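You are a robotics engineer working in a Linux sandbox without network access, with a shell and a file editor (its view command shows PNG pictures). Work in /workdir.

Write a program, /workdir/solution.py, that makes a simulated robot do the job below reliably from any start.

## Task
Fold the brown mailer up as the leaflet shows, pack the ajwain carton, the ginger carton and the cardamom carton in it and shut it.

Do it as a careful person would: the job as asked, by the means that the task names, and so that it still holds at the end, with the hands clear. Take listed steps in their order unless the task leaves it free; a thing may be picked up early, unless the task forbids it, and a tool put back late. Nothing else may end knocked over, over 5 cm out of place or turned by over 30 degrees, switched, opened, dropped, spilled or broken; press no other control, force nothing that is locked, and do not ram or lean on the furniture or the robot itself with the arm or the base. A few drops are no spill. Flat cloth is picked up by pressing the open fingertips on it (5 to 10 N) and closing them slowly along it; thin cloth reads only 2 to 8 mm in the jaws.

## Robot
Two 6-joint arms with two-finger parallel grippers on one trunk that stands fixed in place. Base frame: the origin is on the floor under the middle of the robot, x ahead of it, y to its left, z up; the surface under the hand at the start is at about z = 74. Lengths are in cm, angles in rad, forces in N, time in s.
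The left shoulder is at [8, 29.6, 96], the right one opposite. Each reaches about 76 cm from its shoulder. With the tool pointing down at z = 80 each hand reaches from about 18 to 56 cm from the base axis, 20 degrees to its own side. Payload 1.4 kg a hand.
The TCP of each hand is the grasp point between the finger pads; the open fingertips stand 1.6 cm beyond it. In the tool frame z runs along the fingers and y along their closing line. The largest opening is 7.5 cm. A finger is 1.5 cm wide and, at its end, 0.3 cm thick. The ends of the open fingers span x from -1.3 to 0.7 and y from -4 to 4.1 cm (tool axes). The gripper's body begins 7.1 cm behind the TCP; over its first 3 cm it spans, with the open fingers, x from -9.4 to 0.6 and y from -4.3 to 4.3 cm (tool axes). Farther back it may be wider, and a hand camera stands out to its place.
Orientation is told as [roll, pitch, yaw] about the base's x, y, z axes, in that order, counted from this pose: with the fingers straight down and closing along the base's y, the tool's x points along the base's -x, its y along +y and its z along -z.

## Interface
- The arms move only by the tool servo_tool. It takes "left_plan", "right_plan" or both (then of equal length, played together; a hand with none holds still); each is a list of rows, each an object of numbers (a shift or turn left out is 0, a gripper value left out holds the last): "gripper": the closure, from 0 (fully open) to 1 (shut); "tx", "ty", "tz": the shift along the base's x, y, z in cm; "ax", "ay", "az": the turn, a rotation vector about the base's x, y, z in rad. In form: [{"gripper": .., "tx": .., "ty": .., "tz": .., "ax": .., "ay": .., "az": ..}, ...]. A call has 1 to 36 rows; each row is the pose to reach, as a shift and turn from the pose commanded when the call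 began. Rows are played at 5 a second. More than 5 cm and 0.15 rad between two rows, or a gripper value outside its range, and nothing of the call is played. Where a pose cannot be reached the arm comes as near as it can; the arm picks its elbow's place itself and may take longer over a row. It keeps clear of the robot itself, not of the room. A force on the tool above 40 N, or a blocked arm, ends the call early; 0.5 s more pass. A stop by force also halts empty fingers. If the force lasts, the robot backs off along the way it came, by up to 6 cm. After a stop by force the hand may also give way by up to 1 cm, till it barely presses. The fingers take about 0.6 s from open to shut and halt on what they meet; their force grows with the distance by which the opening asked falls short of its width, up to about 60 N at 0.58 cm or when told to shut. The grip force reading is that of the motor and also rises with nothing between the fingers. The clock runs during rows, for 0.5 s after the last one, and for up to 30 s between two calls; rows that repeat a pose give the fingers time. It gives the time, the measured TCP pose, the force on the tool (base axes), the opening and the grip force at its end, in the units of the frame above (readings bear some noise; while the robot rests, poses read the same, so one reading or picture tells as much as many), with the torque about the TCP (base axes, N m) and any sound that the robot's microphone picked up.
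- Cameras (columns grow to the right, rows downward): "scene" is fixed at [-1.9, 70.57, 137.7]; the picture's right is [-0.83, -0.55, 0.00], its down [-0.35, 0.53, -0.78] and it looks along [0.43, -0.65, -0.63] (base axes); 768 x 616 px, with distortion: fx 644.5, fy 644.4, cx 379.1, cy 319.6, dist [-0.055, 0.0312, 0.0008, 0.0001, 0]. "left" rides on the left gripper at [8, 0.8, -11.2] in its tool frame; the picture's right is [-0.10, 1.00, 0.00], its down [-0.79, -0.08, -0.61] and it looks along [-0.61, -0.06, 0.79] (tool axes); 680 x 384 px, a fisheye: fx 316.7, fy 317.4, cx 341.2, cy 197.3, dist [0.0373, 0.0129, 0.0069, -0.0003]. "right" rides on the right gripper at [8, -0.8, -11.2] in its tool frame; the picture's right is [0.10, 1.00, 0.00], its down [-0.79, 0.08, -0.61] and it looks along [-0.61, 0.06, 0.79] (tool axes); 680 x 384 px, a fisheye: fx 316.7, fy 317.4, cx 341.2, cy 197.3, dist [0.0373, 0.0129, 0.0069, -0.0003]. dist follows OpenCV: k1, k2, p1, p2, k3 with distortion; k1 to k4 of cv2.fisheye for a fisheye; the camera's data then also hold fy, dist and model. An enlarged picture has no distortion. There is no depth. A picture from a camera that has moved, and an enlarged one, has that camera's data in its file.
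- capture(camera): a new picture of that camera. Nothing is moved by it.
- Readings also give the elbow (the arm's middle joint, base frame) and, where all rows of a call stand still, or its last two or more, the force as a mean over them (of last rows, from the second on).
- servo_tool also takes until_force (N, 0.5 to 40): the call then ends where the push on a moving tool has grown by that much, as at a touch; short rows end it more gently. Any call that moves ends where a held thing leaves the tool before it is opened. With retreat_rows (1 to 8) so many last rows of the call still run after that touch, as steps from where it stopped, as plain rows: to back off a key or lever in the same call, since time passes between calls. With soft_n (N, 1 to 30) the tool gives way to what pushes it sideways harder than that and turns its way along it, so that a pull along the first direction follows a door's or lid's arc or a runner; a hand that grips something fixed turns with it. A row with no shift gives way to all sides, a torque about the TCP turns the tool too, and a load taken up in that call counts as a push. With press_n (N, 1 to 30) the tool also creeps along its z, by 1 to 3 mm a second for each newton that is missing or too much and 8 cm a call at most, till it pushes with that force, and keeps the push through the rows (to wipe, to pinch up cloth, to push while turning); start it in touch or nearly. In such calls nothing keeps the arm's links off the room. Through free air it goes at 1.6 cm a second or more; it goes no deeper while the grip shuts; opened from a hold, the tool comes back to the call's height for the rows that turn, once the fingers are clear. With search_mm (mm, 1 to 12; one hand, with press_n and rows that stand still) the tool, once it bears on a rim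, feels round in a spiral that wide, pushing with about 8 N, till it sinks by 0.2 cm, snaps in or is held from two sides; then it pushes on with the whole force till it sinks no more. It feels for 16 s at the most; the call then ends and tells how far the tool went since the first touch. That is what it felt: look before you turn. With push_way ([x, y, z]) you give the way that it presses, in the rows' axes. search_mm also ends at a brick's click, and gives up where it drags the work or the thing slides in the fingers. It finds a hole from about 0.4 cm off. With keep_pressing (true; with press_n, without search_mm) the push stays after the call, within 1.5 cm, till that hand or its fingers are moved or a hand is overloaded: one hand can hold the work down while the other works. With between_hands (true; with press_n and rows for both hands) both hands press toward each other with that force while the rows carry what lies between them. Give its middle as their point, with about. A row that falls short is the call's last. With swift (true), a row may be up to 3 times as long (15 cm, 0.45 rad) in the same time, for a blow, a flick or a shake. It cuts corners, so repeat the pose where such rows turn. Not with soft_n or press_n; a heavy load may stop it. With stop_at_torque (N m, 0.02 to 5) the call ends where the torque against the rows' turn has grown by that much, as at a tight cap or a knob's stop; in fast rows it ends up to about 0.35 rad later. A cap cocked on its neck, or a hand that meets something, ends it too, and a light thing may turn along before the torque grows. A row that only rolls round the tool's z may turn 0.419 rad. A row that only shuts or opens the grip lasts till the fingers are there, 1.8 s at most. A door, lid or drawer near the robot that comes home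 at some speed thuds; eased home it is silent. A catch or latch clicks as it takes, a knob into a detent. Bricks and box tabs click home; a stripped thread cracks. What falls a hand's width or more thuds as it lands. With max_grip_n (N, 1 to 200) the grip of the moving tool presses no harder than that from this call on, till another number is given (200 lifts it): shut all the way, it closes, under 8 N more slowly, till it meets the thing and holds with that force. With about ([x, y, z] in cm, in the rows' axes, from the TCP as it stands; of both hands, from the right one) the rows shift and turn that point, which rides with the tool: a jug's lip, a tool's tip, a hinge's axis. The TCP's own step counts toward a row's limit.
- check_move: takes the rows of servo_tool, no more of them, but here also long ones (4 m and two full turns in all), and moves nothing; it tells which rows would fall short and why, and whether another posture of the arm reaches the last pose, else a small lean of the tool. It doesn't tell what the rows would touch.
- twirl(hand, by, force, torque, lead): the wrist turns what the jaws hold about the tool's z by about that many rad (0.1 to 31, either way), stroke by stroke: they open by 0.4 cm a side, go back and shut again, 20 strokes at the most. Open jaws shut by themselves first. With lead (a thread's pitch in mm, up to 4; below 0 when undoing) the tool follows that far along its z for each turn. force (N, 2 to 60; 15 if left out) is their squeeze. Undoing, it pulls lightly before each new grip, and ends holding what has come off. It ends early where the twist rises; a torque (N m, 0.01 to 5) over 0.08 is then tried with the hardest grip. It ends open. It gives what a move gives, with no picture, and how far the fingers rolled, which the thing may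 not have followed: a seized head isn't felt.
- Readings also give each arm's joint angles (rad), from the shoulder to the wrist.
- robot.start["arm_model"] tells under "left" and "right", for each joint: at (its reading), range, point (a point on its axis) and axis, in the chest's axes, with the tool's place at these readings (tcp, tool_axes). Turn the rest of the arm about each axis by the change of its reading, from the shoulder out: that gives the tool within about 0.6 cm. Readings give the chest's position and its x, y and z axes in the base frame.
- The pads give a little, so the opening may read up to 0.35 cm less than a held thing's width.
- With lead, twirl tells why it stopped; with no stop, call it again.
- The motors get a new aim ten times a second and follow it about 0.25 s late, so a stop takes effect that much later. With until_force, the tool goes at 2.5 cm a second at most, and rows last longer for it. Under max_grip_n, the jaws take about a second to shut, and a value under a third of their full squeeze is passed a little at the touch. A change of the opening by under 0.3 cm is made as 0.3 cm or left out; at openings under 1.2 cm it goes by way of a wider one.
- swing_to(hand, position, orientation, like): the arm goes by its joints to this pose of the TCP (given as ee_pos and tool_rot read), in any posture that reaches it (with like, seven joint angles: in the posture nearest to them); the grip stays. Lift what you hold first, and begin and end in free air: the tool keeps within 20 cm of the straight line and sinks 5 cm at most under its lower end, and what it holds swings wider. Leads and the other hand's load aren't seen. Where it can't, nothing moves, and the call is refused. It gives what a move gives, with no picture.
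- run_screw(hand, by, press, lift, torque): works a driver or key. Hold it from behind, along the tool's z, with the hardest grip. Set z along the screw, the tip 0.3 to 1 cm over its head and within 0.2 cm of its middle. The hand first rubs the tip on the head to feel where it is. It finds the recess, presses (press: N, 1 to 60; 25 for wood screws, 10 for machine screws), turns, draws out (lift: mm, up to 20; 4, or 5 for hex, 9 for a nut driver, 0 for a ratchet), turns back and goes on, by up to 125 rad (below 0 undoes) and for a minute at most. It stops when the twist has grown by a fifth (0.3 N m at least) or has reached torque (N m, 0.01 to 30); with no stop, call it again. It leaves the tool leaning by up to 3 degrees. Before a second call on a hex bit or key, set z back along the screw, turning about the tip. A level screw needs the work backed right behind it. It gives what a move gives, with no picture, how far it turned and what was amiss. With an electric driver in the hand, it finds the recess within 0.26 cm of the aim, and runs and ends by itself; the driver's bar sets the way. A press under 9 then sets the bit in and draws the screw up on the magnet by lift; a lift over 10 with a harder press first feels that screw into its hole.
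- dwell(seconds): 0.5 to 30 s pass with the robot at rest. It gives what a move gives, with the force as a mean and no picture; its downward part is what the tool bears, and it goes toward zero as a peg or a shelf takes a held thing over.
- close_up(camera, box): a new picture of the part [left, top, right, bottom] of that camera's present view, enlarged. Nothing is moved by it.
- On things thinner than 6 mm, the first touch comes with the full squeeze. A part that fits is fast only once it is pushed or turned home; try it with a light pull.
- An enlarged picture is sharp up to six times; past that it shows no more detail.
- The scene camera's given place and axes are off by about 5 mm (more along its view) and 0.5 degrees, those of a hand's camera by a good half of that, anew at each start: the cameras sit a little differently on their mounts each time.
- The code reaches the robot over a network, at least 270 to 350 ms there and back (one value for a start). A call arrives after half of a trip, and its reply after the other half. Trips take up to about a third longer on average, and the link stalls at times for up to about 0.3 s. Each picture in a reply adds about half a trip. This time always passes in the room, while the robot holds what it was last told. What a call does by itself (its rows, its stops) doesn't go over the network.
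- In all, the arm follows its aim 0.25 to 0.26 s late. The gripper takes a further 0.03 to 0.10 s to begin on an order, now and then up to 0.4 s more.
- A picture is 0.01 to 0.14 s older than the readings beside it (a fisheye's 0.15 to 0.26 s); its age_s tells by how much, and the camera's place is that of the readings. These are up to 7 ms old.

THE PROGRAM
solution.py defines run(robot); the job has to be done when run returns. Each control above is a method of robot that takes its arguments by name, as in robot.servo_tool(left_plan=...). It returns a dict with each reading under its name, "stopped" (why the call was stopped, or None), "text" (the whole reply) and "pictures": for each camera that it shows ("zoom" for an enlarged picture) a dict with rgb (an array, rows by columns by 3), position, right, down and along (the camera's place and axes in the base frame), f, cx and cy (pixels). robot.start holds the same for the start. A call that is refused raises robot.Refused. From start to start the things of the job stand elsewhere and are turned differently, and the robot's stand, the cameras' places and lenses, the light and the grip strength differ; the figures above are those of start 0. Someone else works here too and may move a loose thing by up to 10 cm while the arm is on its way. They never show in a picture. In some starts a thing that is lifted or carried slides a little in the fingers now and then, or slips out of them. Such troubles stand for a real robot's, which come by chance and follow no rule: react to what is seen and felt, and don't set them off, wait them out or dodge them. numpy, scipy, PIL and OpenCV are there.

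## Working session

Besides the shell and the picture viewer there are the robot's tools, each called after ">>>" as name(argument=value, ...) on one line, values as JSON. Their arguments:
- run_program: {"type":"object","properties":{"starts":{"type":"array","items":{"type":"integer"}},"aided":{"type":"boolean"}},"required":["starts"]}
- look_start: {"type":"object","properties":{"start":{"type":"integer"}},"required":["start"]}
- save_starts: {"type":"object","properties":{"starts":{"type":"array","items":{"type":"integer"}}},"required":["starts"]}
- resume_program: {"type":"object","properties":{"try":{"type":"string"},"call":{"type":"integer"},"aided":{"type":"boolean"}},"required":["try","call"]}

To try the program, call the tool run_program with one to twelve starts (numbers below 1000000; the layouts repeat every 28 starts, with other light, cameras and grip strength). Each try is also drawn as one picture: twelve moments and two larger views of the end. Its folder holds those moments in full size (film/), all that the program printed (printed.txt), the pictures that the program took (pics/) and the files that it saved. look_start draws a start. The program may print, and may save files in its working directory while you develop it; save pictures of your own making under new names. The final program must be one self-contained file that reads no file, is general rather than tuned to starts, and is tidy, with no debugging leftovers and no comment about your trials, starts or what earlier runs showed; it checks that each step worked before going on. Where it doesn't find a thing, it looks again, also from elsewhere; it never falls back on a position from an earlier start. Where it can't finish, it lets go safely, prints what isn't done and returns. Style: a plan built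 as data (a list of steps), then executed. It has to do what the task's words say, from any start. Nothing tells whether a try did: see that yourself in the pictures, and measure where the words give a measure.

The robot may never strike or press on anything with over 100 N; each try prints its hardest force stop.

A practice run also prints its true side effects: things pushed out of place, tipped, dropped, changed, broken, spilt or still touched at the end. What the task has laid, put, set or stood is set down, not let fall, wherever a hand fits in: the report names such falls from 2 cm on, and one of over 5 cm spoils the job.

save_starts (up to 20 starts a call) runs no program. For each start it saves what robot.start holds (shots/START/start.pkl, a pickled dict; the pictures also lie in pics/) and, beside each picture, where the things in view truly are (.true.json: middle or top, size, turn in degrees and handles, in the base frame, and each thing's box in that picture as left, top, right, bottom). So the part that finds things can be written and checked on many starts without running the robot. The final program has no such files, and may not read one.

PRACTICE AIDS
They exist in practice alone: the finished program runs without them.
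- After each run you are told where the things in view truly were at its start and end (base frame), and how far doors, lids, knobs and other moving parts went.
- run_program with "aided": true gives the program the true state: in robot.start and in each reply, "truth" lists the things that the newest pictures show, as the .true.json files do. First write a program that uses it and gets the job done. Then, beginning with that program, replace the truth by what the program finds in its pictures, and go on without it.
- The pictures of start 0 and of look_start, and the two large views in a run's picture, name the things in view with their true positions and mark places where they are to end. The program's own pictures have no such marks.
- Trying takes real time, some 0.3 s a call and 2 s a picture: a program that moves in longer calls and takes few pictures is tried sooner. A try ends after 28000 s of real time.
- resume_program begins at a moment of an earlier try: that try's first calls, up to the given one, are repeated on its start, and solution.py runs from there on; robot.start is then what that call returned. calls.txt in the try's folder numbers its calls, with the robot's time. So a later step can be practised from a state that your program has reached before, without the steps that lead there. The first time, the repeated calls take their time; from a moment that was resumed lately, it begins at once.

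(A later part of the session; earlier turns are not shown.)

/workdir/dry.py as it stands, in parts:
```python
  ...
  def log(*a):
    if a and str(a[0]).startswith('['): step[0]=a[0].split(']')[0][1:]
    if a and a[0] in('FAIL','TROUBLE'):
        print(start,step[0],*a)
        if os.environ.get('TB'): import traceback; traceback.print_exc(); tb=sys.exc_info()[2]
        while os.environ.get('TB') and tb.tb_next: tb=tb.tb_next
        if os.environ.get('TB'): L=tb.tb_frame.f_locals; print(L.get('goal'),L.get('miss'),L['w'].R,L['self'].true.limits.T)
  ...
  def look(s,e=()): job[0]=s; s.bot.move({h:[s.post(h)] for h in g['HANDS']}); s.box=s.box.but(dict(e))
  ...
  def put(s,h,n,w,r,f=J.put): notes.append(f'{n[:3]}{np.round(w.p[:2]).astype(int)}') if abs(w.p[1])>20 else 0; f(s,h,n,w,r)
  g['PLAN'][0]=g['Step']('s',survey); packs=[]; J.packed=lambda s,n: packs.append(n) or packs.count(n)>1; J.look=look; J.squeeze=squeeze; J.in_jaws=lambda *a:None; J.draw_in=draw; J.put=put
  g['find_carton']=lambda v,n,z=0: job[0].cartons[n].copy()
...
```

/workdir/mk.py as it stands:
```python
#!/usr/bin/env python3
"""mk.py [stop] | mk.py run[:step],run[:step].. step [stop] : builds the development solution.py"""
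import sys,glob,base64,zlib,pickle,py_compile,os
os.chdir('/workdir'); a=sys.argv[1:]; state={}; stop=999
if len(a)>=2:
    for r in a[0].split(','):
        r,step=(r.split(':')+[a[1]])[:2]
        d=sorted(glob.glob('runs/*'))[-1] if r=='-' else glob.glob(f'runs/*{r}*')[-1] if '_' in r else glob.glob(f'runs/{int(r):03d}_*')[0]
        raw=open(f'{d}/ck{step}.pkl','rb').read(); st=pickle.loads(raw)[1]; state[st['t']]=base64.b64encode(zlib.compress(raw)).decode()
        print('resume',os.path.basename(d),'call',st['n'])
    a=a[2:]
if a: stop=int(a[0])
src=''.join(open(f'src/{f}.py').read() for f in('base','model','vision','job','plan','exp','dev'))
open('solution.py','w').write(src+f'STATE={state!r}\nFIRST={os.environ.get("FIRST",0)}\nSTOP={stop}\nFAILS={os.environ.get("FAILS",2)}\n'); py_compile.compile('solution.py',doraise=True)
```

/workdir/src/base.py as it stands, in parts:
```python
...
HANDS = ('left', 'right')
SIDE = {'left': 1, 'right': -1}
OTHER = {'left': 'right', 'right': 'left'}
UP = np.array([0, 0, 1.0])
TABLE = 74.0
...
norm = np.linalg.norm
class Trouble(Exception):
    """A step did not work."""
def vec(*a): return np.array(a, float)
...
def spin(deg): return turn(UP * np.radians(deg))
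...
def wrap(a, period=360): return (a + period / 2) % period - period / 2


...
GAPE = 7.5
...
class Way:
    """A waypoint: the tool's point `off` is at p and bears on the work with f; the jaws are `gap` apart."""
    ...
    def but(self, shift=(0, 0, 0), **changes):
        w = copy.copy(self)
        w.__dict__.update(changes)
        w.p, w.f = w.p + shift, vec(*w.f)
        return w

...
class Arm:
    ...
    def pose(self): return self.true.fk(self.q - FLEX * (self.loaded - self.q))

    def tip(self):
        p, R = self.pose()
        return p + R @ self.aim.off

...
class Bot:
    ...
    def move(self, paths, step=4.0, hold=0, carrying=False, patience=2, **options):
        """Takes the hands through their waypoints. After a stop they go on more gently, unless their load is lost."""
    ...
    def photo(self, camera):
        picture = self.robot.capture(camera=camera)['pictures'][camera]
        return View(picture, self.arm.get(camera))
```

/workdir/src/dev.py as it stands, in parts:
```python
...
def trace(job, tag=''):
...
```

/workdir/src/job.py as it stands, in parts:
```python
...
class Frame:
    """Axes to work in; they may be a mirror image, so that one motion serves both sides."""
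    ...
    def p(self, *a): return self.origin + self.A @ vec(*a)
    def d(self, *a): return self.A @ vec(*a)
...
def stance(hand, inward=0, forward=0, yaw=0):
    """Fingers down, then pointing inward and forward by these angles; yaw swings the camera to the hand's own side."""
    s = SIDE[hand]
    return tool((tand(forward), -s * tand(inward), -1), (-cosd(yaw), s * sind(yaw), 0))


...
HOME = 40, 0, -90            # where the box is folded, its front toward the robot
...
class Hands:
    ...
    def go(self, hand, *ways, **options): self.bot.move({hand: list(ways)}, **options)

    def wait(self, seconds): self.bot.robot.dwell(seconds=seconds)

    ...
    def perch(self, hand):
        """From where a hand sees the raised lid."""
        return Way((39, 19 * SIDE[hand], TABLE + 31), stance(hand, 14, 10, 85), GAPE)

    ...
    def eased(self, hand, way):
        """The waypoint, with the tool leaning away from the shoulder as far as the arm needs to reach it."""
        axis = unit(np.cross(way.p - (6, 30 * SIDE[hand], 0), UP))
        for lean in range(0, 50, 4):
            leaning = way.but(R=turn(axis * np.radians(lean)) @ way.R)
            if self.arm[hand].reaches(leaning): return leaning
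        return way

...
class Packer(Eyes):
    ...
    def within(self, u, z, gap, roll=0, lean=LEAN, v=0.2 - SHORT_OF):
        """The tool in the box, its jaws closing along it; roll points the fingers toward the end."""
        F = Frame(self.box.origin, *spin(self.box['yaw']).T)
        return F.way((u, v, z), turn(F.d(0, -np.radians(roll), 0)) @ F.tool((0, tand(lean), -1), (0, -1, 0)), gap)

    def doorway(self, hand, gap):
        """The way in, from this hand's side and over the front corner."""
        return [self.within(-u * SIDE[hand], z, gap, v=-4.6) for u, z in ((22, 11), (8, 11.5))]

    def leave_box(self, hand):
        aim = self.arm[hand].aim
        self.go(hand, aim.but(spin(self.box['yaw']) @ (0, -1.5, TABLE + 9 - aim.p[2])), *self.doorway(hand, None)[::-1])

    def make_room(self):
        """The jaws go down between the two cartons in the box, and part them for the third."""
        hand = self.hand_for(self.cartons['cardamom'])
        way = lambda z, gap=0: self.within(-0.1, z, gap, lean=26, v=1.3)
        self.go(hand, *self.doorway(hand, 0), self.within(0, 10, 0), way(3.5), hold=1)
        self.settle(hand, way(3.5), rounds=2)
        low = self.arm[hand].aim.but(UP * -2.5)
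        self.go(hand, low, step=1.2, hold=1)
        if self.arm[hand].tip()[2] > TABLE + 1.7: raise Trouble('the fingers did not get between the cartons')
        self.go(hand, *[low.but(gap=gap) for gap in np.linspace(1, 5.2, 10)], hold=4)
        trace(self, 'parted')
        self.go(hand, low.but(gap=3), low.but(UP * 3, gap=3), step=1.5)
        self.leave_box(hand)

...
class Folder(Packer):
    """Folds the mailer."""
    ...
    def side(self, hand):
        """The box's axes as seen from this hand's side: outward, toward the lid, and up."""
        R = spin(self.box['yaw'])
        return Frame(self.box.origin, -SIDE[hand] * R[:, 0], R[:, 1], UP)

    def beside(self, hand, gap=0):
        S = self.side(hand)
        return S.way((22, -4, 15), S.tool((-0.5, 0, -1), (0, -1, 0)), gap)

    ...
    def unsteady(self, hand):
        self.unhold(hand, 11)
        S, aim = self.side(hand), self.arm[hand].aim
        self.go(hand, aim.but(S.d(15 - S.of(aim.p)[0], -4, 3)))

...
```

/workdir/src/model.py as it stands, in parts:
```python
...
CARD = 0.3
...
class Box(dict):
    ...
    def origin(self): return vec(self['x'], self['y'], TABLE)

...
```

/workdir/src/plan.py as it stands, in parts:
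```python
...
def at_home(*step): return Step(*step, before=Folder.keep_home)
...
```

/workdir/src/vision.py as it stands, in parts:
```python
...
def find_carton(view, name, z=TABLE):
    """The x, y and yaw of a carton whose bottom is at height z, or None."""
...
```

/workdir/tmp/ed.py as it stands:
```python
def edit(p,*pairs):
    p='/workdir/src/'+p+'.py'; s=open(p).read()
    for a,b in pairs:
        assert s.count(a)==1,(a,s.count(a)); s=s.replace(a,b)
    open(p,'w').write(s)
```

```bash
cd /workdir && python3 - <<'E'
import sys; sys.path.insert(0,'tmp'); from ed import edit
edit('job',
('''    def post(self, hand):
        """Where a hand waits, and looks at the mailer."""
        return Way((41, 24 * SIDE[hand], TABLE + 19), stance(hand, 4, 0, 85), GAPE)
''','''    def post(self, hand, ahead=0):
        """Where a hand waits, and looks at the mailer."""
        return self.eased(hand, Way((41 + ahead, 24 * SIDE[hand], TABLE + 19), stance(hand, 4, 0, 85), GAPE))
'''),
('''        views, expected = [], dict(expected)
        for post in [self.perch] * ('lid' in expected) + [self.post]:
            self.bot.move({h: [post(h)] for h in HANDS}, hold=1)
            views += [self.bot.photo(h) for h in HANDS]
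''','''        views, expected = [], dict(expected)
        ears = [name.split()[:2] for name in expected if name.endswith('ear') and len(expected) == 1]
        rounds = [{h: self.perch(h) for h in HANDS}] * ('lid' in expected) + [{h: self.post(h, 11 if wall == 'front' else -10)} for h, wall in ears]
        for places in rounds + [{h: self.post(h) for h in HANDS}]:
            self.bot.move({h: [way] for h, way in places.items()}, hold=1)
            views += map(self.bot.photo, places)
'''),
('''        return self.inside_u''','''''') if 0 else ('''    def inside(self, pose):
        u, v, _ = (vec(*pose[:2], TABLE) - self.box.origin) @ spin(self.box['yaw'])
        return abs(u) < 9 and abs(v) < 5

    def packed(self, name):
        """Whether the last look showed the carton in the box."""
        seen = (find_carton(view, name, TABLE + CARD) for view in self.views)
        return any(pose is not None and self.inside(pose) for pose in seen)
''','''    def on_base(self, pose): return (pose[:2] - self.box.origin[:2]) @ spin(self.box['yaw'])[:2, :2]

    def inside(self, pose): return (np.abs(self.on_base(pose)) < (9, 5)).all()

    def packed(self, name):
        """How far along the box the carton lies, by each view of the last look that shows it in there."""
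        seen = (find_carton(view, name, TABLE + CARD) for view in self.views)
        return [self.on_base(pose)[0] for pose in seen if pose is not None and self.inside(pose)]
'''),
('''        raise Trouble(f'the {name} carton is not to be seen in the box')
''','''        raise Trouble(f'the {name} carton is not to be seen in the box')

    def close_up(self, name, hand):
        """A fingertip on top of an outer carton slides it toward the middle, to leave room for the lid's wing."""
        S, arm = self.side(hand), self.arm[hand]
        for _ in range(3):
            self.look()
            u = np.mean(self.packed(name) or -5.7 * SIDE[hand])
            log('  lies at', name, self.packed(name), u)
            if abs(u) < 5.3: return
            way = lambda u, z, *f: self.within(u, z, 0, -4 * SIDE[hand], v=-0.3).but(f=S.d(*f or (0, 0, 0)))
            start, end = u + 0.4 * SIDE[hand], -4.45 * SIDE[hand]
            self.go(hand, *self.doorway(hand, 0), way(start, 10), way(start, 3.5))
            self.go(hand, way(start, 2.2), way(start, 2.2, 0, 0, -4), step=1, hold=1)
            trace(self, 'put')
            self.go(hand, way(start, 2.2, -1.5, 0, -4), way(end, 2.2, -1.5, 0, -4), step=0.4, hold=3)
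            trace(self, 'put')
            free = way(end, 2.2).but(p=arm.tip())
            self.go(hand, free, free.but(UP * 2), step=1)
            self.leave_box(hand)
            trace(self, 'put')
            if not self.packed(name): return
        if abs(u) > 6: raise Trouble(f'the {name} carton lies in the way of the wing')
'''),
('''    def side(self, hand):
        """The box's axes as seen from this hand's side: outward, toward the lid, and up."""
        R = spin(self.box['yaw'])
        return Frame(self.box.origin, -SIDE[hand] * R[:, 0], R[:, 1], UP)

''',''),
('''    def park(self''','''    def side(self, hand):
        """The box's axes as seen from this hand's side: outward, toward the lid, and up."""
        R = spin(self.box['yaw'])
        return Frame(self.box.origin, -SIDE[hand] * R[:, 0], R[:, 1], UP)

    def park(self'''),
("w.but(UP * (TABLE + 2.1 - w.p[2]))","w.but(UP * (TABLE + 1.8 - w.p[2]))"),
('''        trace(self, 'over')
        self.wait(4)
''','''        trace(self, 'over')
        caught = norm(self.arm[hand].tip() - reach[-1].p) > 1.15
        self.wait(4)
'''),
('''        self.go(hand, S.way((19, 0, 5), R(0)), self.beside(hand))
        self.unsteady(OTHER[hand])
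''','''        self.go(hand, S.way((19, 0, 5), R(0)), self.beside(hand))
        self.unsteady(OTHER[hand])
        if caught: raise Trouble(f'the {name} has caught')
'''),
("        if norm(self.box.origin[:2] - HOME[:2]) > 2 or abs(wrap(self.box['yaw'] - HOME[2])) > 6:",
 "        if self.box['lid'] < 20 and (norm(self.box.origin[:2] - HOME[:2]) > 2 or abs(wrap(self.box['yaw'] - HOME[2])) > 6):"),
('''        """Brings the box back if it has wandered from where it is folded."""''','''        """Brings the open box back if it has wandered from where it is folded."""'''),
)
edit('plan',("""('cardamom', -0.1)),
""","""('cardamom', -0.1)),
    *[at_home(f'slide the {name} carton up to it', Folder.close_up, (name, hand)) for name, hand in (('ajwain', 'right'), ('ginger', 'left'))],
"""))
E
sed -i 's/J.packed=lambda s,n: packs.append(n) or packs.count(n)>1/J.packed=lambda s,n: packs.append(n) or [{"a":5.8,"g":-5.8,"c":0}[n[0]]]*(packs.count(n)>1)/' dry.py
FAILS=7 ./mk.py; (ELB=0.74 ./dry.py 0 2 7 > tmp/d0.txt 2>&1 &  ELB=0.74 ./dry.py 13 6 > tmp/d1.txt 2>&1; wait); cat tmp/d0.txt tmp/d1.txt
```

```text
0 last 28 1050s ajw[42 46] gin[54 46] car[ 38 -46]
2 last 28 1031s draw ginger gin[40 46] car[ 44 -43]
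7 last 28 1063s draw ajwain ajw[48 46] gin[36 46] draw cardamom car[ 38 -46]
13 last 28 1035s ajw[38 46] gin[54 46] car[ 40 -46]
6 last 28 1065s ajw[38 46] gin[50 46] car[ 38 -46] 
    ('3', 'right', 'stand') (-1.1, array([ 24., -45.,  79.])) 
    ('4', 'left', 'stand') (-1.2, array([24.,  3., 74.]))
```

```bash
cd /workdir && sed -i 's/np.linspace(1, 5.2, 10)/np.linspace(1, 5.4, 10)/' src/job.py && FAILS=7 ./mk.py
```

```text
(no output)
```

>>> run_program(starts=[32,34,36,41,58,63,76,78], aided=true)

```text
start 32: the program ran to its end; ended at 1243 s after 578 calls; force stops 0; side effects: none; picture: runs/103_start32/film.png
truly, at the start (base frame, cm): brown mailer middle [45.7, 2.5, 74.1], turned -133.0 degrees; ajwain carton middle [41.1, 31.4, 74.8], turned 73.0 degrees; brown mailer inside top [45.9, 2.2, 74.3], turned -133.0 degrees; ginger carton middle [66.1, 34.0, 74.8], turned -157.0 degrees; cardamom carton middle [33.1, -29.0, 74.8], turned 112.0 degrees; brown mailer right wall top middle [33.7, -10.3, 74.1], turned to 0.0 degrees (shut 90.0, open 0.0); brown mailer right inner wall middle [31.1, -13.2, 74.1], turned to 0.0 degrees (shut 90.0, open 0.0); brown mailer right outer wall middle [36.5, -7.4, 74.1], turned to -0.0 degrees (shut 90.0, open 0.0); brown mailer right front ear middle [30.8, 0.0, 74.1], turned to -0.0 degrees (shut 90.0, open 0.0); brown mailer right back ear middle [44.2, -12.5, 74.1], turned to 0.0 degrees (shut 90.0, open 0.0); brown mailer front wall middle [38.9, 8.8, 74.1], turned to 0.0 degrees (shut 90.0, open 0.0); brown mailer right lid wing middle [51.3, -18.4, 74.1], turned to 0.0 degrees (shut 90.0, open 0.0); brown mailer back wall middle [52.5, -3.8, 74.1], turned to -0.0 degrees (shut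 90.0, open 0.0); brown mailer lid middle [59.2, -10.1, 74.1], turned to -0.0 degrees (shut 90.0, open 0.0); brown mailer left front ear middle [47.1, 17.6, 74.1], turned to -0.0 degrees (shut 90.0, open 0.0); brown mailer left outer wall middle [54.9, 12.4, 74.1], turned to -0.0 degrees (shut 90.0, open 0.0)
truly, at the end (base frame, cm): brown mailer right wall top middle [38.9, -9.9, 81.4], turned to 91.0 degrees (shut 90.0, open 0.0); brown mailer left wall top middle [39.0, 9.2, 81.4], turned to 93.2 degrees (shut 90.0, open 0.0); brown mailer right front ear middle [35.8, -9.9, 77.7], turned to 89.5 degrees (shut 90.0, open 0.0); brown mailer right outer wall middle [38.9, -10.2, 77.8], turned to 89.6 degrees (shut 90.0, open 0.0); brown mailer left outer wall middle [39.0, 9.5, 77.8], turned to 89.6 degrees (shut 90.0, open 0.0); brown mailer right inner wall middle [38.9, -9.5, 77.8], turned to 88.4 degrees (shut 90.0, open 0.0); brown mailer right lid wing middle [39.1, -9.0, 78.5], turned to 90.8 degrees (shut 90.0, open 0.0); brown mailer left lid wing middle [39.2, 8.4, 78.5], turned to 89.2 degrees (shut 90.0, open 0.0); brown mailer left inner wall middle [39.0, 8.8, 77.8], turned to 86.2 degrees (shut 90.0, open 0.0); brown mailer lid middle [39.0, -0.4, 81.2], turned to 91.4 degrees (shut 90.0, open 0.0); brown mailer front wall middle [33.3, -0.3, 77.8], turned to 89.4 degrees (shut 90.0, open 0.0); brown mailer tuck flap middle [33.6, -0.4, 77.7], turned to 88.2 degrees (shut 90.0, open 0.0); brown mailer back wall middle [44.5, -0.4, 77.8], turned to 91.0 degrees (shut 90.0, open 0.0)
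truly, parts that move: brown mailer right wall top turns from 90 (shut) to 0 (open) degrees: 0 at the start, 0 to 99.2 on the way, 91 at the end; brown mailer right inner wall turns from 90 (shut) to 0 (open) degrees: 0 at the start, 0 to 106.6 on the way, 88.4 at the end; brown mailer right outer wall turns from 90 (shut) to 0 (open) degrees: -0 at the start, -0 to 90.3 on the way, 89.6 at the end; brown mailer right front ear turns from 90 (shut) to 0 (open) degrees: -0 at the start, -51.7 to 159.9 on the way, 89.5 at the end; brown mailer right back ear turns from 90 (shut) to 0 (open) degrees: 0 at the start, -74.6 to 156.2 on the way, 89.5 at the end; brown mailer front wall turns from 90 (shut) to 0 (open) degrees: 0 at the start, 0 to 153.3 on the way, 89.4 at the end; brown mailer right lid wing turns from 90 (shut) to 0 (open) degrees: 0 at the start, -0.1 to 152.5 on the way, 90.8 at the end; brown mailer back wall turns from 90 (shut) to 0 (open) degrees: -0 at the start, -0 to 160.1 on the way, 91 at the end

start 34: the program ran to its end; ended at 1365 s after 621 calls; force stops 0; side effects: none; picture: runs/103_start34/film.png
truly, at the start (base frame, cm): brown mailer middle [27.5, -6.8, 74.1], turned -103.0 degrees; ajwain carton middle [28.9, 32.4, 74.8], turned -86.0 degrees; brown mailer inside top [27.9, -6.9, 74.3], turned -103.0 degrees; ginger carton middle [57.2, 11.3, 74.8], turned -139.0 degrees; cardamom carton middle [25.6, -42.3, 74.8], turned -148.0 degrees; brown mailer left wall top middle [31.3, 10.3, 74.1], turned to 0.0 degrees (shut 90.0, open 0.0); brown mailer right back ear middle [33.8, -20.5, 74.1], turned to 0.0 degrees (shut 90.0, open 0.0); brown mailer left outer wall middle [30.5, 6.4, 74.1], turned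 to -0.0 degrees (shut 90.0, open 0.0); brown mailer left inner wall middle [32.2, 14.1, 74.1], turned to 0.0 degrees (shut 90.0, open 0.0); brown mailer right lid wing middle [43.0, -22.0, 74.1], turned to 0.0 degrees (shut 90.0, open 0.0); brown mailer back wall middle [36.6, -8.8, 74.1], turned to -0.0 degrees (shut 90.0, open 0.0); brown mailer left back ear middle [39.1, 2.9, 74.1], turned to 0.0 degrees (shut 90.0, open 0.0); brown mailer right outer wall middle [24.6, -20.0, 74.1], turned to -0.0 degrees (shut 90.0, open 0.0); brown mailer left front ear middle [21.2, 6.9, 74.1], turned to -0.0 degrees (shut 90.0, open 0.0); brown mailer lid middle [45.5, -10.8, 74.1], turned to -0.0 degrees (shut 90.0, open 0.0); brown mailer right wall top middle [23.7, -23.9, 74.1], turned to 0.0 degrees (shut 90.0, open 0.0)
truly, at the end (base frame, cm): brown mailer middle [40.2, 0.5, 74.1], turned -89.0 degrees; brown mailer right wall top middle [40.4, -9.0, 81.4], turned to 91.3 degrees (shut 90.0, open 0.0); brown mailer left wall top middle [40.0, 10.1, 81.4], turned to 92.5 degrees (shut 90.0, open 0.0); brown mailer right outer wall middle [40.4, -9.3, 77.8], turned to 89.6 degrees (shut 90.0, open 0.0); brown mailer left outer wall middle [40.0, 10.4, 77.8], turned to 89.6 degrees (shut 90.0, open 0.0); brown mailer left front ear middle [36.9, 10.0, 77.7], turned to 89.5 degrees (shut 90.0, open 0.0); brown mailer right inner wall middle [40.4, -8.6, 77.8], turned to 88.1 degrees (shut 90.0, open 0.0); brown mailer right lid wing middle [40.6, -8.2, 78.5], turned to 90.2 degrees (shut 90.0, open 0.0); brown mailer left lid wing middle [40.2, 9.3, 78.5], turned to 88.9 degrees (shut 90.0, open 0.0); brown mailer left inner wall middle [40.0, 9.7, 77.8], turned to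 87.2 degrees (shut 90.0, open 0.0); brown mailer lid middle [40.2, 0.5, 81.2], turned to 91.5 degrees (shut 90.0, open 0.0); brown mailer front wall middle [34.5, 0.4, 77.8], turned to 89.4 degrees (shut 90.0, open 0.0); brown mailer tuck flap middle [34.8, 0.4, 77.7], turned to 88.2 degrees (shut 90.0, open 0.0); brown mailer back wall middle [45.8, 0.6, 77.8], turned to 90.9 degrees (shut 90.0, open 0.0)
truly, parts that move: brown mailer left wall top turns from 90 (shut) to 0 (open) degrees: 0 at the start, 0 to 99.3 on the way, 92.5 at the end; brown mailer right back ear turns from 90 (shut) to 0 (open) degrees: 0 at the start, -60.2 to 157.5 on the way, 89.5 at the end; brown mailer left outer wall turns from 90 (shut) to 0 (open) degrees: -0 at the start, -0 to 90.3 on the way, 89.6 at the end; brown mailer left inner wall turns from 90 (shut) to 0 (open) degrees: 0 at the start, 0 to 99.9 on the way, 87.2 at the end; brown mailer right lid wing turns from 90 (shut) to 0 (open) degrees: 0 at the start, -0.1 to 152 on the way, 90.2 at the end; brown mailer back wall turns from 90 (shut) to 0 (open) degrees: -0 at the start, -0 to 155.7 on the way, 90.9 at the end; brown mailer left back ear turns from 90 (shut) to 0 (open) degrees: 0 at the start, -60.2 to 153.6 on the way, 89.5 at the end; brown mailer right outer wall turns from 90 (shut) to 0 (open) degrees: -0 at the start, -0 to 90.4 on the way, 89.6 at the end

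start 36: the program ran to its end; ended at 1287 s after 571 calls; force stops 0; side effects: none; picture: runs/103_start36/film.png
truly, at the start (base frame, cm): brown mailer middle [43.4, 8.6, 74.1], turned -155.0 degrees; ajwain carton middle [39.2, 32.3, 74.8], turned -172.0 degrees; brown mailer inside top [43.5, 8.2, 74.3], turned -155.0 degrees; ginger carton middle [27.1, 25.6, 74.8], turned -125.0 degrees; cardamom carton middle [46.1, -36.9, 74.8], turned -54.0 degrees; brown mailer front wall middle [39.5, 17.0, 74.1], turned to 0.0 degrees (shut 90.0, open 0.0); brown mailer right front ear middle [28.6, 11.9, 74.1], turned to -0.0 degrees (shut 90.0, open 0.0); brown mailer right inner wall middle [23.9, -0.3, 74.1], turned to 0.0 degrees (shut 90.0, open 0.0); brown mailer right wall top middle [27.5, 1.3, 74.1], turned to 0.0 degrees (shut 90.0, open 0.0); brown mailer right outer wall middle [31.1, 3.0, 74.1], turned to -0.0 degrees (shut 90.0, open 0.0); brown mailer right back ear middle [36.3, -4.8, 74.1], turned to 0.0 degrees (shut 90.0, open 0.0); brown mailer left front ear middle [50.5, 21.9, 74.1], turned to -0.0 degrees (shut 90.0, open 0.0); brown mailer right lid wing middle [40.7, -12.9, 74.1], turned to 0.0 degrees (shut 90.0, open 0.0); brown mailer left outer wall middle [55.6, 14.2, 74.1], turned to -0.0 degrees (shut 90.0, open 0.0); brown mailer back wall middle [47.3, 0.1, 74.1], turned to -0.0 degrees (shut 90.0, open 0.0); brown mailer left wall top middle [59.3, 15.9, 74.1], turned to 0.0 degrees (shut 90.0, open 0.0)
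truly, at the end (base frame, cm): brown mailer middle [40.3, 0.1, 74.1], turned -91.0 degrees; brown mailer left wall top middle [40.4, 9.7, 81.4], turned to 93.8 degrees (shut 90.0, open 0.0); brown mailer right wall top middle [40.1, -9.4, 81.5], turned to 89.6 degrees (shut 90.0, open 0.0); brown mailer left front ear middle [37.2, 9.7, 77.7], turned to 89.5 degrees (shut 90.0, open 0.0); brown mailer left outer wall middle [40.4, 10.0, 77.8], turned to 89.6 degrees (shut 90.0, open 0.0); brown mailer right front ear middle [37.0, -9.3, 77.7], turned to 89.5 degrees (shut 90.0, open 0.0); brown mailer right outer wall middle [40.1, -9.7, 77.8], turned to 89.6 degrees (shut 90.0, open 0.0); brown mailer left inner wall middle [40.4, 9.3, 77.8], turned to 85.6 degrees (shut 90.0, open 0.0); brown mailer left lid wing middle [40.6, 8.8, 78.5], turned to 90.5 degrees (shut 90.0, open 0.0); brown mailer right inner wall middle [40.1, -9.0, 77.9], turned to 89.9 degrees (shut 90.0, open 0.0); brown mailer right lid wing middle [40.3, -8.6, 78.5], turned to 90.3 degrees (shut 90.0, open 0.0); brown mailer lid middle [40.3, 0.1, 81.2], turned to 91.4 degrees (shut 90.0, open 0.0); brown mailer front wall middle [34.6, 0.2, 77.8], turned to 89.3 degrees (shut 90.0, open 0.0); brown mailer tuck flap middle [34.9, 0.2, 77.7], turned to 88.2 degrees (shut 90.0, open 0.0); brown mailer back wall middle [45.8, 0.1, 77.8], turned to 91.0 degrees (shut 90.0, open 0.0)
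truly, parts that move: brown mailer front wall turns from 90 (shut) to 0 (open) degrees: 0 at the start, 0 to 152.6 on the way, 89.3 at the end; brown mailer right front ear turns from 90 (shut) to 0 (open) degrees: -0 at the start, -49.4 to 159.3 on the way, 89.5 at the end; brown mailer right inner wall turns from 90 (shut) to 0 (open) degrees: 0 at the start, 0 to 111.2 on the way, 89.9 at the end; brown mailer right wall top turns from 90 (shut) to 0 (open) degrees: 0 at the start, 0 to 98.8 on the way, 89.6 at the end; brown mailer right outer wall turns from 90 (shut) to 0 (open) degrees: -0 at the start, -0 to 90.4 on the way, 89.6 at the end; brown mailer right back ear turns from 90 (shut) to 0 (open) degrees: 0 at the start, -69.5 to 155.9 on the way, 89.5 at the end; brown mailer left front ear turns from 90 (shut) to 0 (open) degrees: -0 at the start, -49.4 to 155.1 on the way, 89.5 at the end; brown mailer right lid wing turns from 90 (shut) to 0 (open) degrees: 0 at the start, 0 to 151.5 on the way, 90.3 at the end

start 41: the program ran to its end; ended at 1394 s after 645 calls; force stops 0; side effects: none; picture: runs/103_start41/film.png
truly, at the start (base frame, cm): brown mailer middle [36.2, 8.0, 74.1], turned 134.0 degrees; ajwain carton middle [34.5, 38.3, 74.8], turned -171.0 degrees; brown mailer inside top [36.0, 7.7, 74.3], turned 134.0 degrees; ginger carton middle [49.6, 32.3, 74.8], turned -144.0 degrees; cardamom carton middle [47.7, -33.5, 74.8], turned 0.0 degrees; brown mailer back wall middle [29.6, 1.5, 74.1], turned to -0.0 degrees (shut 90.0, open 0.0); brown mailer lid middle [23.1, -4.9, 74.1], turned to -0.0 degrees (shut 90.0, open 0.0); brown mailer left lid wing middle [31.1, -13.0, 74.1], turned to 0.0 degrees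 (shut 90.0, open 0.0); brown mailer left back ear middle [38.1, -7.0, 74.1], turned to 0.0 degrees (shut 90.0, open 0.0); brown mailer tuck flap middle [16.8, -11.0, 74.1], turned to -0.0 degrees (shut 90.0, open 0.0); brown mailer right lid wing middle [15.1, 3.3, 74.1], turned to 0.0 degrees (shut 90.0, open 0.0); brown mailer right front ear middle [34.4, 23.0, 74.1], turned to -0.0 degrees (shut 90.0, open 0.0); brown mailer right back ear middle [21.3, 10.2, 74.1], turned to -0.0 degrees (shut 90.0, open 0.0); brown mailer right wall top middle [24.0, 20.5, 74.1], turned to 0.0 degrees (shut 90.0, open 0.0); brown mailer right outer wall middle [26.8, 17.7, 74.1], turned to -0.0 degrees (shut 90.0, open 0.0); brown mailer right inner wall middle [21.3, 23.3, 74.1], turned to 0.0 degrees (shut 90.0, open 0.0)
truly, at the end (base frame, cm): brown mailer middle [42.3, -0.1, 74.1], turned -90.0 degrees; brown mailer right wall top middle [42.4, -9.6, 81.4], turned to 90.7 degrees (shut 90.0, open 0.0); brown mailer left wall top middle [42.3, 9.4, 81.5], turned to 90.1 degrees (shut 90.0, open 0.0); brown mailer right front ear middle [39.2, -9.6, 77.7], turned to 89.5 degrees (shut 90.0, open 0.0); brown mailer right outer wall middle [42.4, -10.0, 77.8], turned to 89.6 degrees (shut 90.0, open 0.0); brown mailer left outer wall middle [42.3, 9.7, 77.8], turned to 89.6 degrees (shut 90.0, open 0.0); brown mailer right inner wall middle [42.4, -9.2, 77.8], turned to 88.7 degrees (shut 90.0, open 0.0); brown mailer right lid wing middle [42.6, -8.8, 78.5], turned to 90.9 degrees (shut 90.0, open 0.0); brown mailer left inner wall middle [42.3, 9.0, 77.9], turned to 89.3 degrees (shut 90.0, open 0.0); brown mailer left lid wing middle [42.5, 8.6, 78.5], turned to 90.6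 degrees (shut 90.0, open 0.0); brown mailer lid middle [42.4, -0.1, 81.2], turned to 91.4 degrees (shut 90.0, open 0.0); brown mailer front wall middle [36.7, -0.1, 77.8], turned to 89.3 degrees (shut 90.0, open 0.0); brown mailer tuck flap middle [37.0, -0.1, 77.7], turned to 88.3 degrees (shut 90.0, open 0.0); brown mailer back wall middle [47.9, -0.1, 77.8], turned to 91.0 degrees (shut 90.0, open 0.0)
truly, parts that move: brown mailer back wall turns from 90 (shut) to 0 (open) degrees: -0 at the start, -0 to 156.7 on the way, 91 at the end; brown mailer lid turns from 90 (shut) to 0 (open) degrees: -0 at the start, -30 to 91.4 on the way, 91.4 at the end; brown mailer left lid wing turns from 90 (shut) to 0 (open) degrees: 0 at the start, -3.9 to 153.1 on the way, 90.6 at the end; brown mailer left back ear turns from 90 (shut) to 0 (open) degrees: 0 at the start, -63.6 to 154.1 on the way, 89.5 at the end; brown mailer tuck flap turns from 90 (shut) to 0 (open) degrees: -0 at the start, -0 to 127.1 on the way, 88.3 at the end; brown mailer right lid wing turns from 90 (shut) to 0 (open) degrees: 0 at the start, 0 to 152.5 on the way, 90.9 at the end; brown mailer right front ear turns from 90 (shut) to 0 (open) degrees: -0 at the start, -46.3 to 152.3 on the way, 89.5 at the end; brown mailer right back ear turns from 90 (shut) to 0 (open) degrees: -0 at the start, -63.6 to 159.5 on the way, 89.5 at the end
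The right hand stays as it stopped: it found no way there; nothing moved
The left hand did not get clear: a move ended early: left hand out of reach, approached as far as the arm can: row 1 (row 1: the arm would meet the other arm; short by 0.8 cm and 0.052 rad)

start 58: the program ran to its end; ended at 1524 s after 695 calls; force stops 0; side effects: none; picture: runs/103_start58/film.png
truly, at the start (base frame, cm): brown mailer middle [45.2, 12.0, 74.1], turned -80.0 degrees; ajwain carton middle [51.0, 43.2, 74.8], turned -30.0 degrees; brown mailer inside top [45.6, 12.1, 74.3], turned -80.0 degrees; ginger carton middle [64.2, 38.0, 74.8], turned 135.0 degrees; cardamom carton middle [55.7, -37.6, 74.8], turned -46.0 degrees; brown mailer left front ear middle [34.1, 22.2, 74.1], turned to -0.0 degrees (shut 90.0, open 0.0); brown mailer left outer wall middle [42.8, 25.3, 74.1], turned to -0.0 degrees (shut 90.0, open 0.0); brown mailer left wall top middle [42.1, 29.2, 74.1], turned to 0.0 degrees (shut 90.0, open 0.0); brown mailer left inner wall middle [41.4, 33.1, 74.1], turned to 0.0 degrees (shut 90.0, open 0.0); brown mailer right front ear middle [38.4, -1.5, 74.1], turned to -0.0 degrees (shut 90.0, open 0.0); brown mailer front wall middle [36.1, 10.3, 74.1], turned to -0.0 degrees (shut 90.0, open 0.0); brown mailer left back ear middle [52.1, 25.5, 74.1], turned to 0.0 degrees (shut 90.0, open 0.0); brown mailer right outer wall middle [47.7, -1.3, 74.1], turned to -0.0 degrees (shut 90.0, open 0.0); brown mailer right wall top middle [48.4, -5.2, 74.1], turned to 0.0 degrees (shut 90.0, open 0.0); brown mailer right inner wall middle [49.1, -9.0, 74.1], turned to 0.0 degrees (shut 90.0, open 0.0); brown mailer back wall middle [54.4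, 13.7, 74.1], turned to -0.0 degrees (shut 90.0, open 0.0)
truly, at the end (base frame, cm): brown mailer left wall top middle [41.1, 9.6, 81.4], turned to 93.8 degrees (shut 90.0, open 0.0); brown mailer right wall top middle [41.7, -9.4, 81.4], turned to 90.6 degrees (shut 90.0, open 0.0); brown mailer left outer wall middle [41.1, 10.0, 77.8], turned to 89.6 degrees (shut 90.0, open 0.0); brown mailer left lid wing middle [41.3, 8.8, 78.5], turned to 91.0 degrees (shut 90.0, open 0.0); brown mailer right outer wall middle [41.7, -9.7, 77.8], turned to 89.6 degrees (shut 90.0, open 0.0); brown mailer left inner wall middle [41.1, 9.3, 77.8], turned to 85.6 degrees (shut 90.0, open 0.0); brown mailer right lid wing middle [41.8, -8.6, 78.5], turned to 89.2 degrees (shut 90.0, open 0.0); brown mailer right front ear middle [38.5, -9.5, 77.7], turned to 89.5 degrees (shut 90.0, open 0.0); brown mailer right inner wall middle [41.7, -9.0, 77.9], turned to 88.9 degrees (shut 90.0, open 0.0); brown mailer lid middle [41.4, 0.1, 81.3], turned to 91.1 degrees (shut 90.0, open 0.0); brown mailer back wall middle [47.0, 0.3, 77.8], turned to 90.9 degrees (shut 90.0, open 0.0); brown mailer front wall middle [35.7, 0.0, 77.8], turned to 89.4 degrees (shut 90.0, open 0.0)
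truly, parts that move: brown mailer left front ear turns from 90 (shut) to 0 (open) degrees: -0 at the start, -46.7 to 154.7 on the way, 89.5 at the end; brown mailer left outer wall turns from 90 (shut) to 0 (open) degrees: -0 at the start, -0.8 to 90.3 on the way, 89.6 at the end; brown mailer left wall top turns from 90 (shut) to 0 (open) degrees: 0 at the start, -0.1 to 99.2 on the way, 93.8 at the end; brown mailer left inner wall turns from 90 (shut) to 0 (open) degrees: 0 at the start, 0 to 111.1 on the way, 85.6 at the end; brown mailer right front ear turns from 90 (shut) to 0 (open) degrees: -0 at the start, -46.7 to 170.4 on the way, 89.5 at the end; brown mailer front wall turns from 90 (shut) to 0 (open) degrees: -0 at the start, -0 to 151.9 on the way, 89.4 at the end; brown mailer left back ear turns from 90 (shut) to 0 (open) degrees: 0 at the start, -68.8 to 152.9 on the way, 89.5 at the end; brown mailer right outer wall turns from 90 (shut) to 0 (open) degrees: -0 at the start, -0 to 90.4 on the way, 89.6 at the end

start 63: the program ran to its end; ended at 1509 s after 695 calls; force stops 0; side effects: none; picture: runs/103_start63/film.png
truly, at the start (base frame, cm): brown mailer middle [31.0, -8.3, 74.1], turned -69.0 degrees; ajwain carton middle [25.1, 23.6, 74.8], turned -93.0 degrees; brown mailer inside top [31.4, -8.1, 74.3], turned -69.0 degrees; ginger carton middle [47.1, 31.1, 74.8], turned -130.0 degrees; cardamom carton middle [24.6, -34.7, 74.8], turned -76.0 degrees; brown mailer right outer wall middle [35.9, -20.8, 74.1], turned to -0.0 degrees (shut 90.0, open 0.0); brown mailer left back ear middle [35.2, 6.3, 74.1], turned to 0.0 degrees (shut 90.0, open 0.0); brown mailer right wall top middle [37.4, -24.6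, 74.1], turned to 0.0 degrees (shut 90.0, open 0.0); brown mailer left wall top middle [24.7, 8.0, 74.1], turned to 0.0 degrees (shut 90.0, open 0.0); brown mailer left inner wall middle [23.2, 11.7, 74.1], turned to 0.0 degrees (shut 90.0, open 0.0); brown mailer left outer wall middle [26.1, 4.3, 74.1], turned to -0.0 degrees (shut 90.0, open 0.0); brown mailer right front ear middle [26.8, -22.8, 74.1], turned to -0.0 degrees (shut 90.0, open 0.0); brown mailer right back ear middle [43.9, -16.1, 74.1], turned to 0.0 degrees (shut 90.0, open 0.0); brown mailer right inner wall middle [38.8, -28.2, 74.1], turned to 0.0 degrees (shut 90.0, open 0.0); brown mailer left lid wing middle [44.0, 9.0, 74.1], turned to 0.0 degrees (shut 90.0, open 0.0); brown mailer front wall middle [22.4, -11.6, 74.1], turned to -0.0 degrees (shut 90.0, open 0.0)
truly, at the end (base frame, cm): brown mailer middle [33.8, -2.4, 74.1], turned -99.0 degrees; brown mailer right wall top middle [32.4, -11.9, 81.4], turned to 90.6 degrees (shut 90.0, open 0.0); brown mailer right outer wall middle [32.4, -12.2, 77.8], turned to 89.6 degrees (shut 90.0, open 0.0); brown mailer right lid wing middle [32.7, -11.0, 78.7], turned to 91.0 degrees (shut 90.0, open 0.0); brown mailer left lid wing middle [35.6, 8.4, 82.9], turned to -32.6 degrees (shut 90.0, open 0.0); brown mailer left wall top middle [35.3, 7.0, 81.5], turned to 90.2 degrees (shut 90.0, open 0.0); brown mailer left front ear middle [32.1, 7.4, 77.7], turned to 89.5 degrees (shut 90.0, open 0.0); brown mailer left outer wall middle [35.3, 7.3, 77.8], turned to 89.6 degrees (shut 90.0, open 0.0); brown mailer left inner wall middle [35.2, 6.6, 77.9], turned to 89.3 degrees (shut 90.0, open 0.0); brown mailer lid middle [33.9, -2.5, 81.5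], turned to 89.3 degrees (shut 90.0, open 0.0); brown mailer back wall middle [39.4, -3.3, 77.8], turned to 90.7 degrees (shut 90.0, open 0.0); brown mailer tuck flap middle [28.5, -1.6, 78.1], turned to 90.3 degrees (shut 90.0, open 0.0); brown mailer front wall middle [28.2, -1.6, 77.8], turned to 89.3 degrees (shut 90.0, open 0.0)
truly, parts that move: brown mailer right outer wall turns from 90 (shut) to 0 (open) degrees: -0 at the start, -0 to 90.3 on the way, 89.6 at the end; brown mailer left back ear turns from 90 (shut) to 0 (open) degrees: 0 at the start, -70.5 to 151.1 on the way, 89.5 at the end; brown mailer right wall top turns from 90 (shut) to 0 (open) degrees: 0 at the start, -0.1 to 99.3 on the way, 90.6 at the end; brown mailer left wall top turns from 90 (shut) to 0 (open) degrees: 0 at the start, 0 to 99.3 on the way, 90.2 at the end; brown mailer left inner wall turns from 90 (shut) to 0 (open) degrees: 0 at the start, 0 to 107.5 on the way, 89.3 at the end; brown mailer left outer wall turns from 90 (shut) to 0 (open) degrees: -0 at the start, -0 to 90.4 on the way, 89.6 at the end; brown mailer right front ear turns from 90 (shut) to 0 (open) degrees: -0 at the start, -59.3 to 160.8 on the way, 89.5 at the end; brown mailer right back ear turns from 90 (shut) to 0 (open) degrees: 0 at the start, -70.5 to 153.4 on the way, 89.5 at the end

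start 76: the program ran to its end; ended at 1443 s after 649 calls; force stops 1, the hardest at 40 N; side effects: none; picture: runs/103_start76/film.png
truly, at the start (base frame, cm): brown mailer middle [42.6, 3.1, 74.1], turned 80.0 degrees; ajwain carton middle [27.3, 44.1, 74.8], turned 95.0 degrees; brown mailer inside top [42.2, 3.2, 74.3], turned 80.0 degrees; ginger carton middle [47.0, 36.0, 74.8], turned 40.0 degrees; cardamom carton middle [21.9, -18.2, 74.8], turned 54.0 degrees; brown mailer left lid wing middle [22.4, -4.9, 74.1], turned to 0.0 degrees (shut 90.0, open 0.0); brown mailer left back ear middle [31.4, -7.1, 74.1], turned to 0.0 degrees (shut 90.0, open 0.0); brown mailer back wall middle [33.4, 4.8, 74.1], turned to -0.0 degrees (shut 90.0, open 0.0); brown mailer lid middle [24.4, 6.4, 74.1], turned to -0.0 degrees (shut 90.0, open 0.0); brown mailer right back ear middle [35.6, 16.6, 74.1], turned to 0.0 degrees (shut 90.0, open 0.0); brown mailer right lid wing middle [26.4, 17.6, 74.1], turned to 0.0 degrees (shut 90.0, open 0.0); brown mailer right inner wall middle [46.3, 24.2, 74.1], turned to 0.0 degrees (shut 90.0, open 0.0); brown mailer right wall top middle [45.6, 20.4, 74.1], turned to 0.0 degrees (shut 90.0, open 0.0); brown mailer right outer wall middle [44.9, 16.4, 74.1], turned to -0.0 degrees (shut 90.0, open 0.0); brown mailer left outer wall middle [40.2, -10.1, 74.1], turned to -0.0 degrees (shut 90.0, open 0.0); brown mailer tuck flap middle [15.8, 7.9, 74.1], turned to -0.0 degrees (shut 90.0, open 0.0)
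truly, at the end (base frame, cm): brown mailer left wall top middle [41.5, 9.7, 81.4], turned to 93.5 degrees (shut 90.0, open 0.0); brown mailer right wall top middle [41.9, -9.3, 81.5], turned to 90.3 degrees (shut 90.0, open 0.0); brown mailer left front ear middle [38.3, 9.7, 77.7], turned to 89.5 degrees (shut 90.0, open 0.0); brown mailer left outer wall middle [41.5, 10.1, 77.8], turned to 89.6 degrees (shut 90.0, open 0.0); brown mailer right front ear middle [38.7, -9.3, 77.7], turned to 89.5 degrees (shut 90.0, open 0.0); brown mailer right outer wall middle [41.9, -9.6, 77.8], turned to 89.6 degrees (shut 90.0, open 0.0); brown mailer left inner wall middle [41.5, 9.4, 77.8], turned to 85.9 degrees (shut 90.0, open 0.0); brown mailer left lid wing middle [41.7, 8.9, 78.5], turned to 90.4 degrees (shut 90.0, open 0.0); brown mailer right inner wall middle [41.9, -8.9, 77.9], turned to 89.2 degrees (shut 90.0, open 0.0); brown mailer right lid wing middle [42.1, -8.5, 78.5], turned to 90.2 degrees (shut 90.0, open 0.0); brown mailer lid middle [41.7, 0.2, 81.2], turned to 91.4 degrees (shut 90.0, open 0.0); brown mailer front wall middle [36.0, 0.1, 77.8], turned to 89.3 degrees (shut 90.0, open 0.0); brown mailer tuck flap middle [36.3, 0.1, 77.7], turned to 88.3 degrees (shut 90.0, open 0.0); brown mailer back wall middle [47.3, 0.4, 77.8], turned to 91.0 degrees (shut 90.0, open 0.0)
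truly, parts that move: brown mailer left lid wing turns from 90 (shut) to 0 (open) degrees: 0 at the start, -6.5 to 151.6 on the way, 90.4 at the end; brown mailer left back ear turns from 90 (shut) to 0 (open) degrees: 0 at the start, -68.7 to 153.6 on the way, 89.5 at the end; brown mailer back wall turns from 90 (shut) to 0 (open) degrees: -0 at the start, -0 to 158.4 on the way, 91 at the end; brown mailer lid turns from 90 (shut) to 0 (open) degrees: -0 at the start, -35.9 to 91.4 on the way, 91.4 at the end; brown mailer right back ear turns from 90 (shut) to 0 (open) degrees: 0 at the start, -68.7 to 157.9 on the way, 89.5 at the end; brown mailer right lid wing turns from 90 (shut) to 0 (open) degrees: 0 at the start, -5.3 to 151.3 on the way, 90.2 at the end; brown mailer right inner wall turns from 90 (shut) to 0 (open) degrees: 0 at the start, 0 to 107.3 on the way, 89.2 at the end; brown mailer right wall top turns from 90 (shut) to 0 (open) degrees: 0 at the start, 0 to 99.4 on the way, 90.3 at the end

start 78: the program ran to its end; ended at 1355 s after 631 calls; force stops 0; side effects: none; picture: runs/103_start78/film.png
truly, at the start (base frame, cm): brown mailer middle [39.7, 2.4, 74.1], turned -138.0 degrees; ajwain carton middle [28.1, 27.5, 74.8], turned -50.0 degrees; brown mailer inside top [40.0, 2.1, 74.3], turned -138.0 degrees; ginger carton middle [45.0, 30.8, 74.8], turned 22.0 degrees; cardamom carton middle [62.0, -30.4, 74.8], turned 51.0 degrees; brown mailer left front ear middle [42.6, 17.2, 74.1], turned to -0.0 degrees (shut 90.0, open 0.0); brown mailer front wall middle [33.6, 9.3, 74.1], turned to 0.0 degrees (shut 90.0, open 0.0); brown mailer left outer wall middle [49.8, 11.4, 74.1], turned to -0.0 degrees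 (shut 90.0, open 0.0); brown mailer right wall top middle [26.7, -9.2, 74.1], turned to 0.0 degrees (shut 90.0, open 0.0); brown mailer right inner wall middle [23.8, -11.9, 74.1], turned to 0.0 degrees (shut 90.0, open 0.0); brown mailer right outer wall middle [29.7, -6.6, 74.1], turned to -0.0 degrees (shut 90.0, open 0.0); brown mailer left wall top middle [52.8, 14.0, 74.1], turned to 0.0 degrees (shut 90.0, open 0.0); brown mailer right front ear middle [24.7, 1.2, 74.1], turned to -0.0 degrees (shut 90.0, open 0.0); brown mailer right back ear middle [36.9, -12.4, 74.1], turned to 0.0 degrees (shut 90.0, open 0.0); brown mailer left inner wall middle [55.7, 16.7, 74.1], turned to 0.0 degrees (shut 90.0, open 0.0); brown mailer left back ear middle [54.8, 3.6, 74.1], turned to 0.0 degrees (shut 90.0, open 0.0)
truly, at the end (base frame, cm): brown mailer middle [40.4, -0.2, 74.1], turned -90.0 degrees; brown mailer right wall top middle [40.5, -9.7, 81.5], turned to 90.1 degrees (shut 90.0, open 0.0); brown mailer left wall top middle [40.4, 9.3, 81.4], turned to 92.9 degrees (shut 90.0, open 0.0); brown mailer right front ear middle [37.4, -9.7, 77.7], turned to 89.5 degrees (shut 90.0, open 0.0); brown mailer right outer wall middle [40.5, -10.0, 77.8], turned to 89.6 degrees (shut 90.0, open 0.0); brown mailer left outer wall middle [40.4, 9.7, 77.8], turned to 89.6 degrees (shut 90.0, open 0.0); brown mailer right inner wall middle [40.5, -9.3, 77.9], turned to 89.4 degrees (shut 90.0, open 0.0); brown mailer left lid wing middle [40.6, 8.6, 78.5], turned to 89.2 degrees (shut 90.0, open 0.0); brown mailer left inner wall middle [40.4, 9.0, 77.8], turned to 86.5 degrees (shut 90.0, open 0.0); brown mailer lid middle [40.5, -0.2, 81.2], turned to 91.5 degrees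 (shut 90.0, open 0.0); brown mailer front wall middle [34.7, -0.2, 77.8], turned to 89.4 degrees (shut 90.0, open 0.0); brown mailer tuck flap middle [35.1, -0.2, 77.7], turned to 88.1 degrees (shut 90.0, open 0.0); brown mailer back wall middle [46.0, -0.1, 77.8], turned to 90.9 degrees (shut 90.0, open 0.0)
truly, parts that move: brown mailer left front ear turns from 90 (shut) to 0 (open) degrees: -0 at the start, -57.8 to 155.6 on the way, 89.5 at the end; brown mailer front wall turns from 90 (shut) to 0 (open) degrees: 0 at the start, 0 to 155 on the way, 89.4 at the end; brown mailer left outer wall turns from 90 (shut) to 0 (open) degrees: -0 at the start, -0 to 90.3 on the way, 89.6 at the end; brown mailer right wall top turns from 90 (shut) to 0 (open) degrees: 0 at the start, 0 to 99.3 on the way, 90.1 at the end; brown mailer right inner wall turns from 90 (shut) to 0 (open) degrees: 0 at the start, 0 to 106.4 on the way, 89.4 at the end; brown mailer right outer wall turns from 90 (shut) to 0 (open) degrees: -0 at the start, -0 to 90.4 on the way, 89.6 at the end; brown mailer left wall top turns from 90 (shut) to 0 (open) degrees: 0 at the start, 0 to 99.4 on the way, 92.9 at the end; brown mailer right front ear turns from 90 (shut) to 0 (open) degrees: -0 at the start, -57.8 to 158.2 on the way, 89.5 at the end
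```

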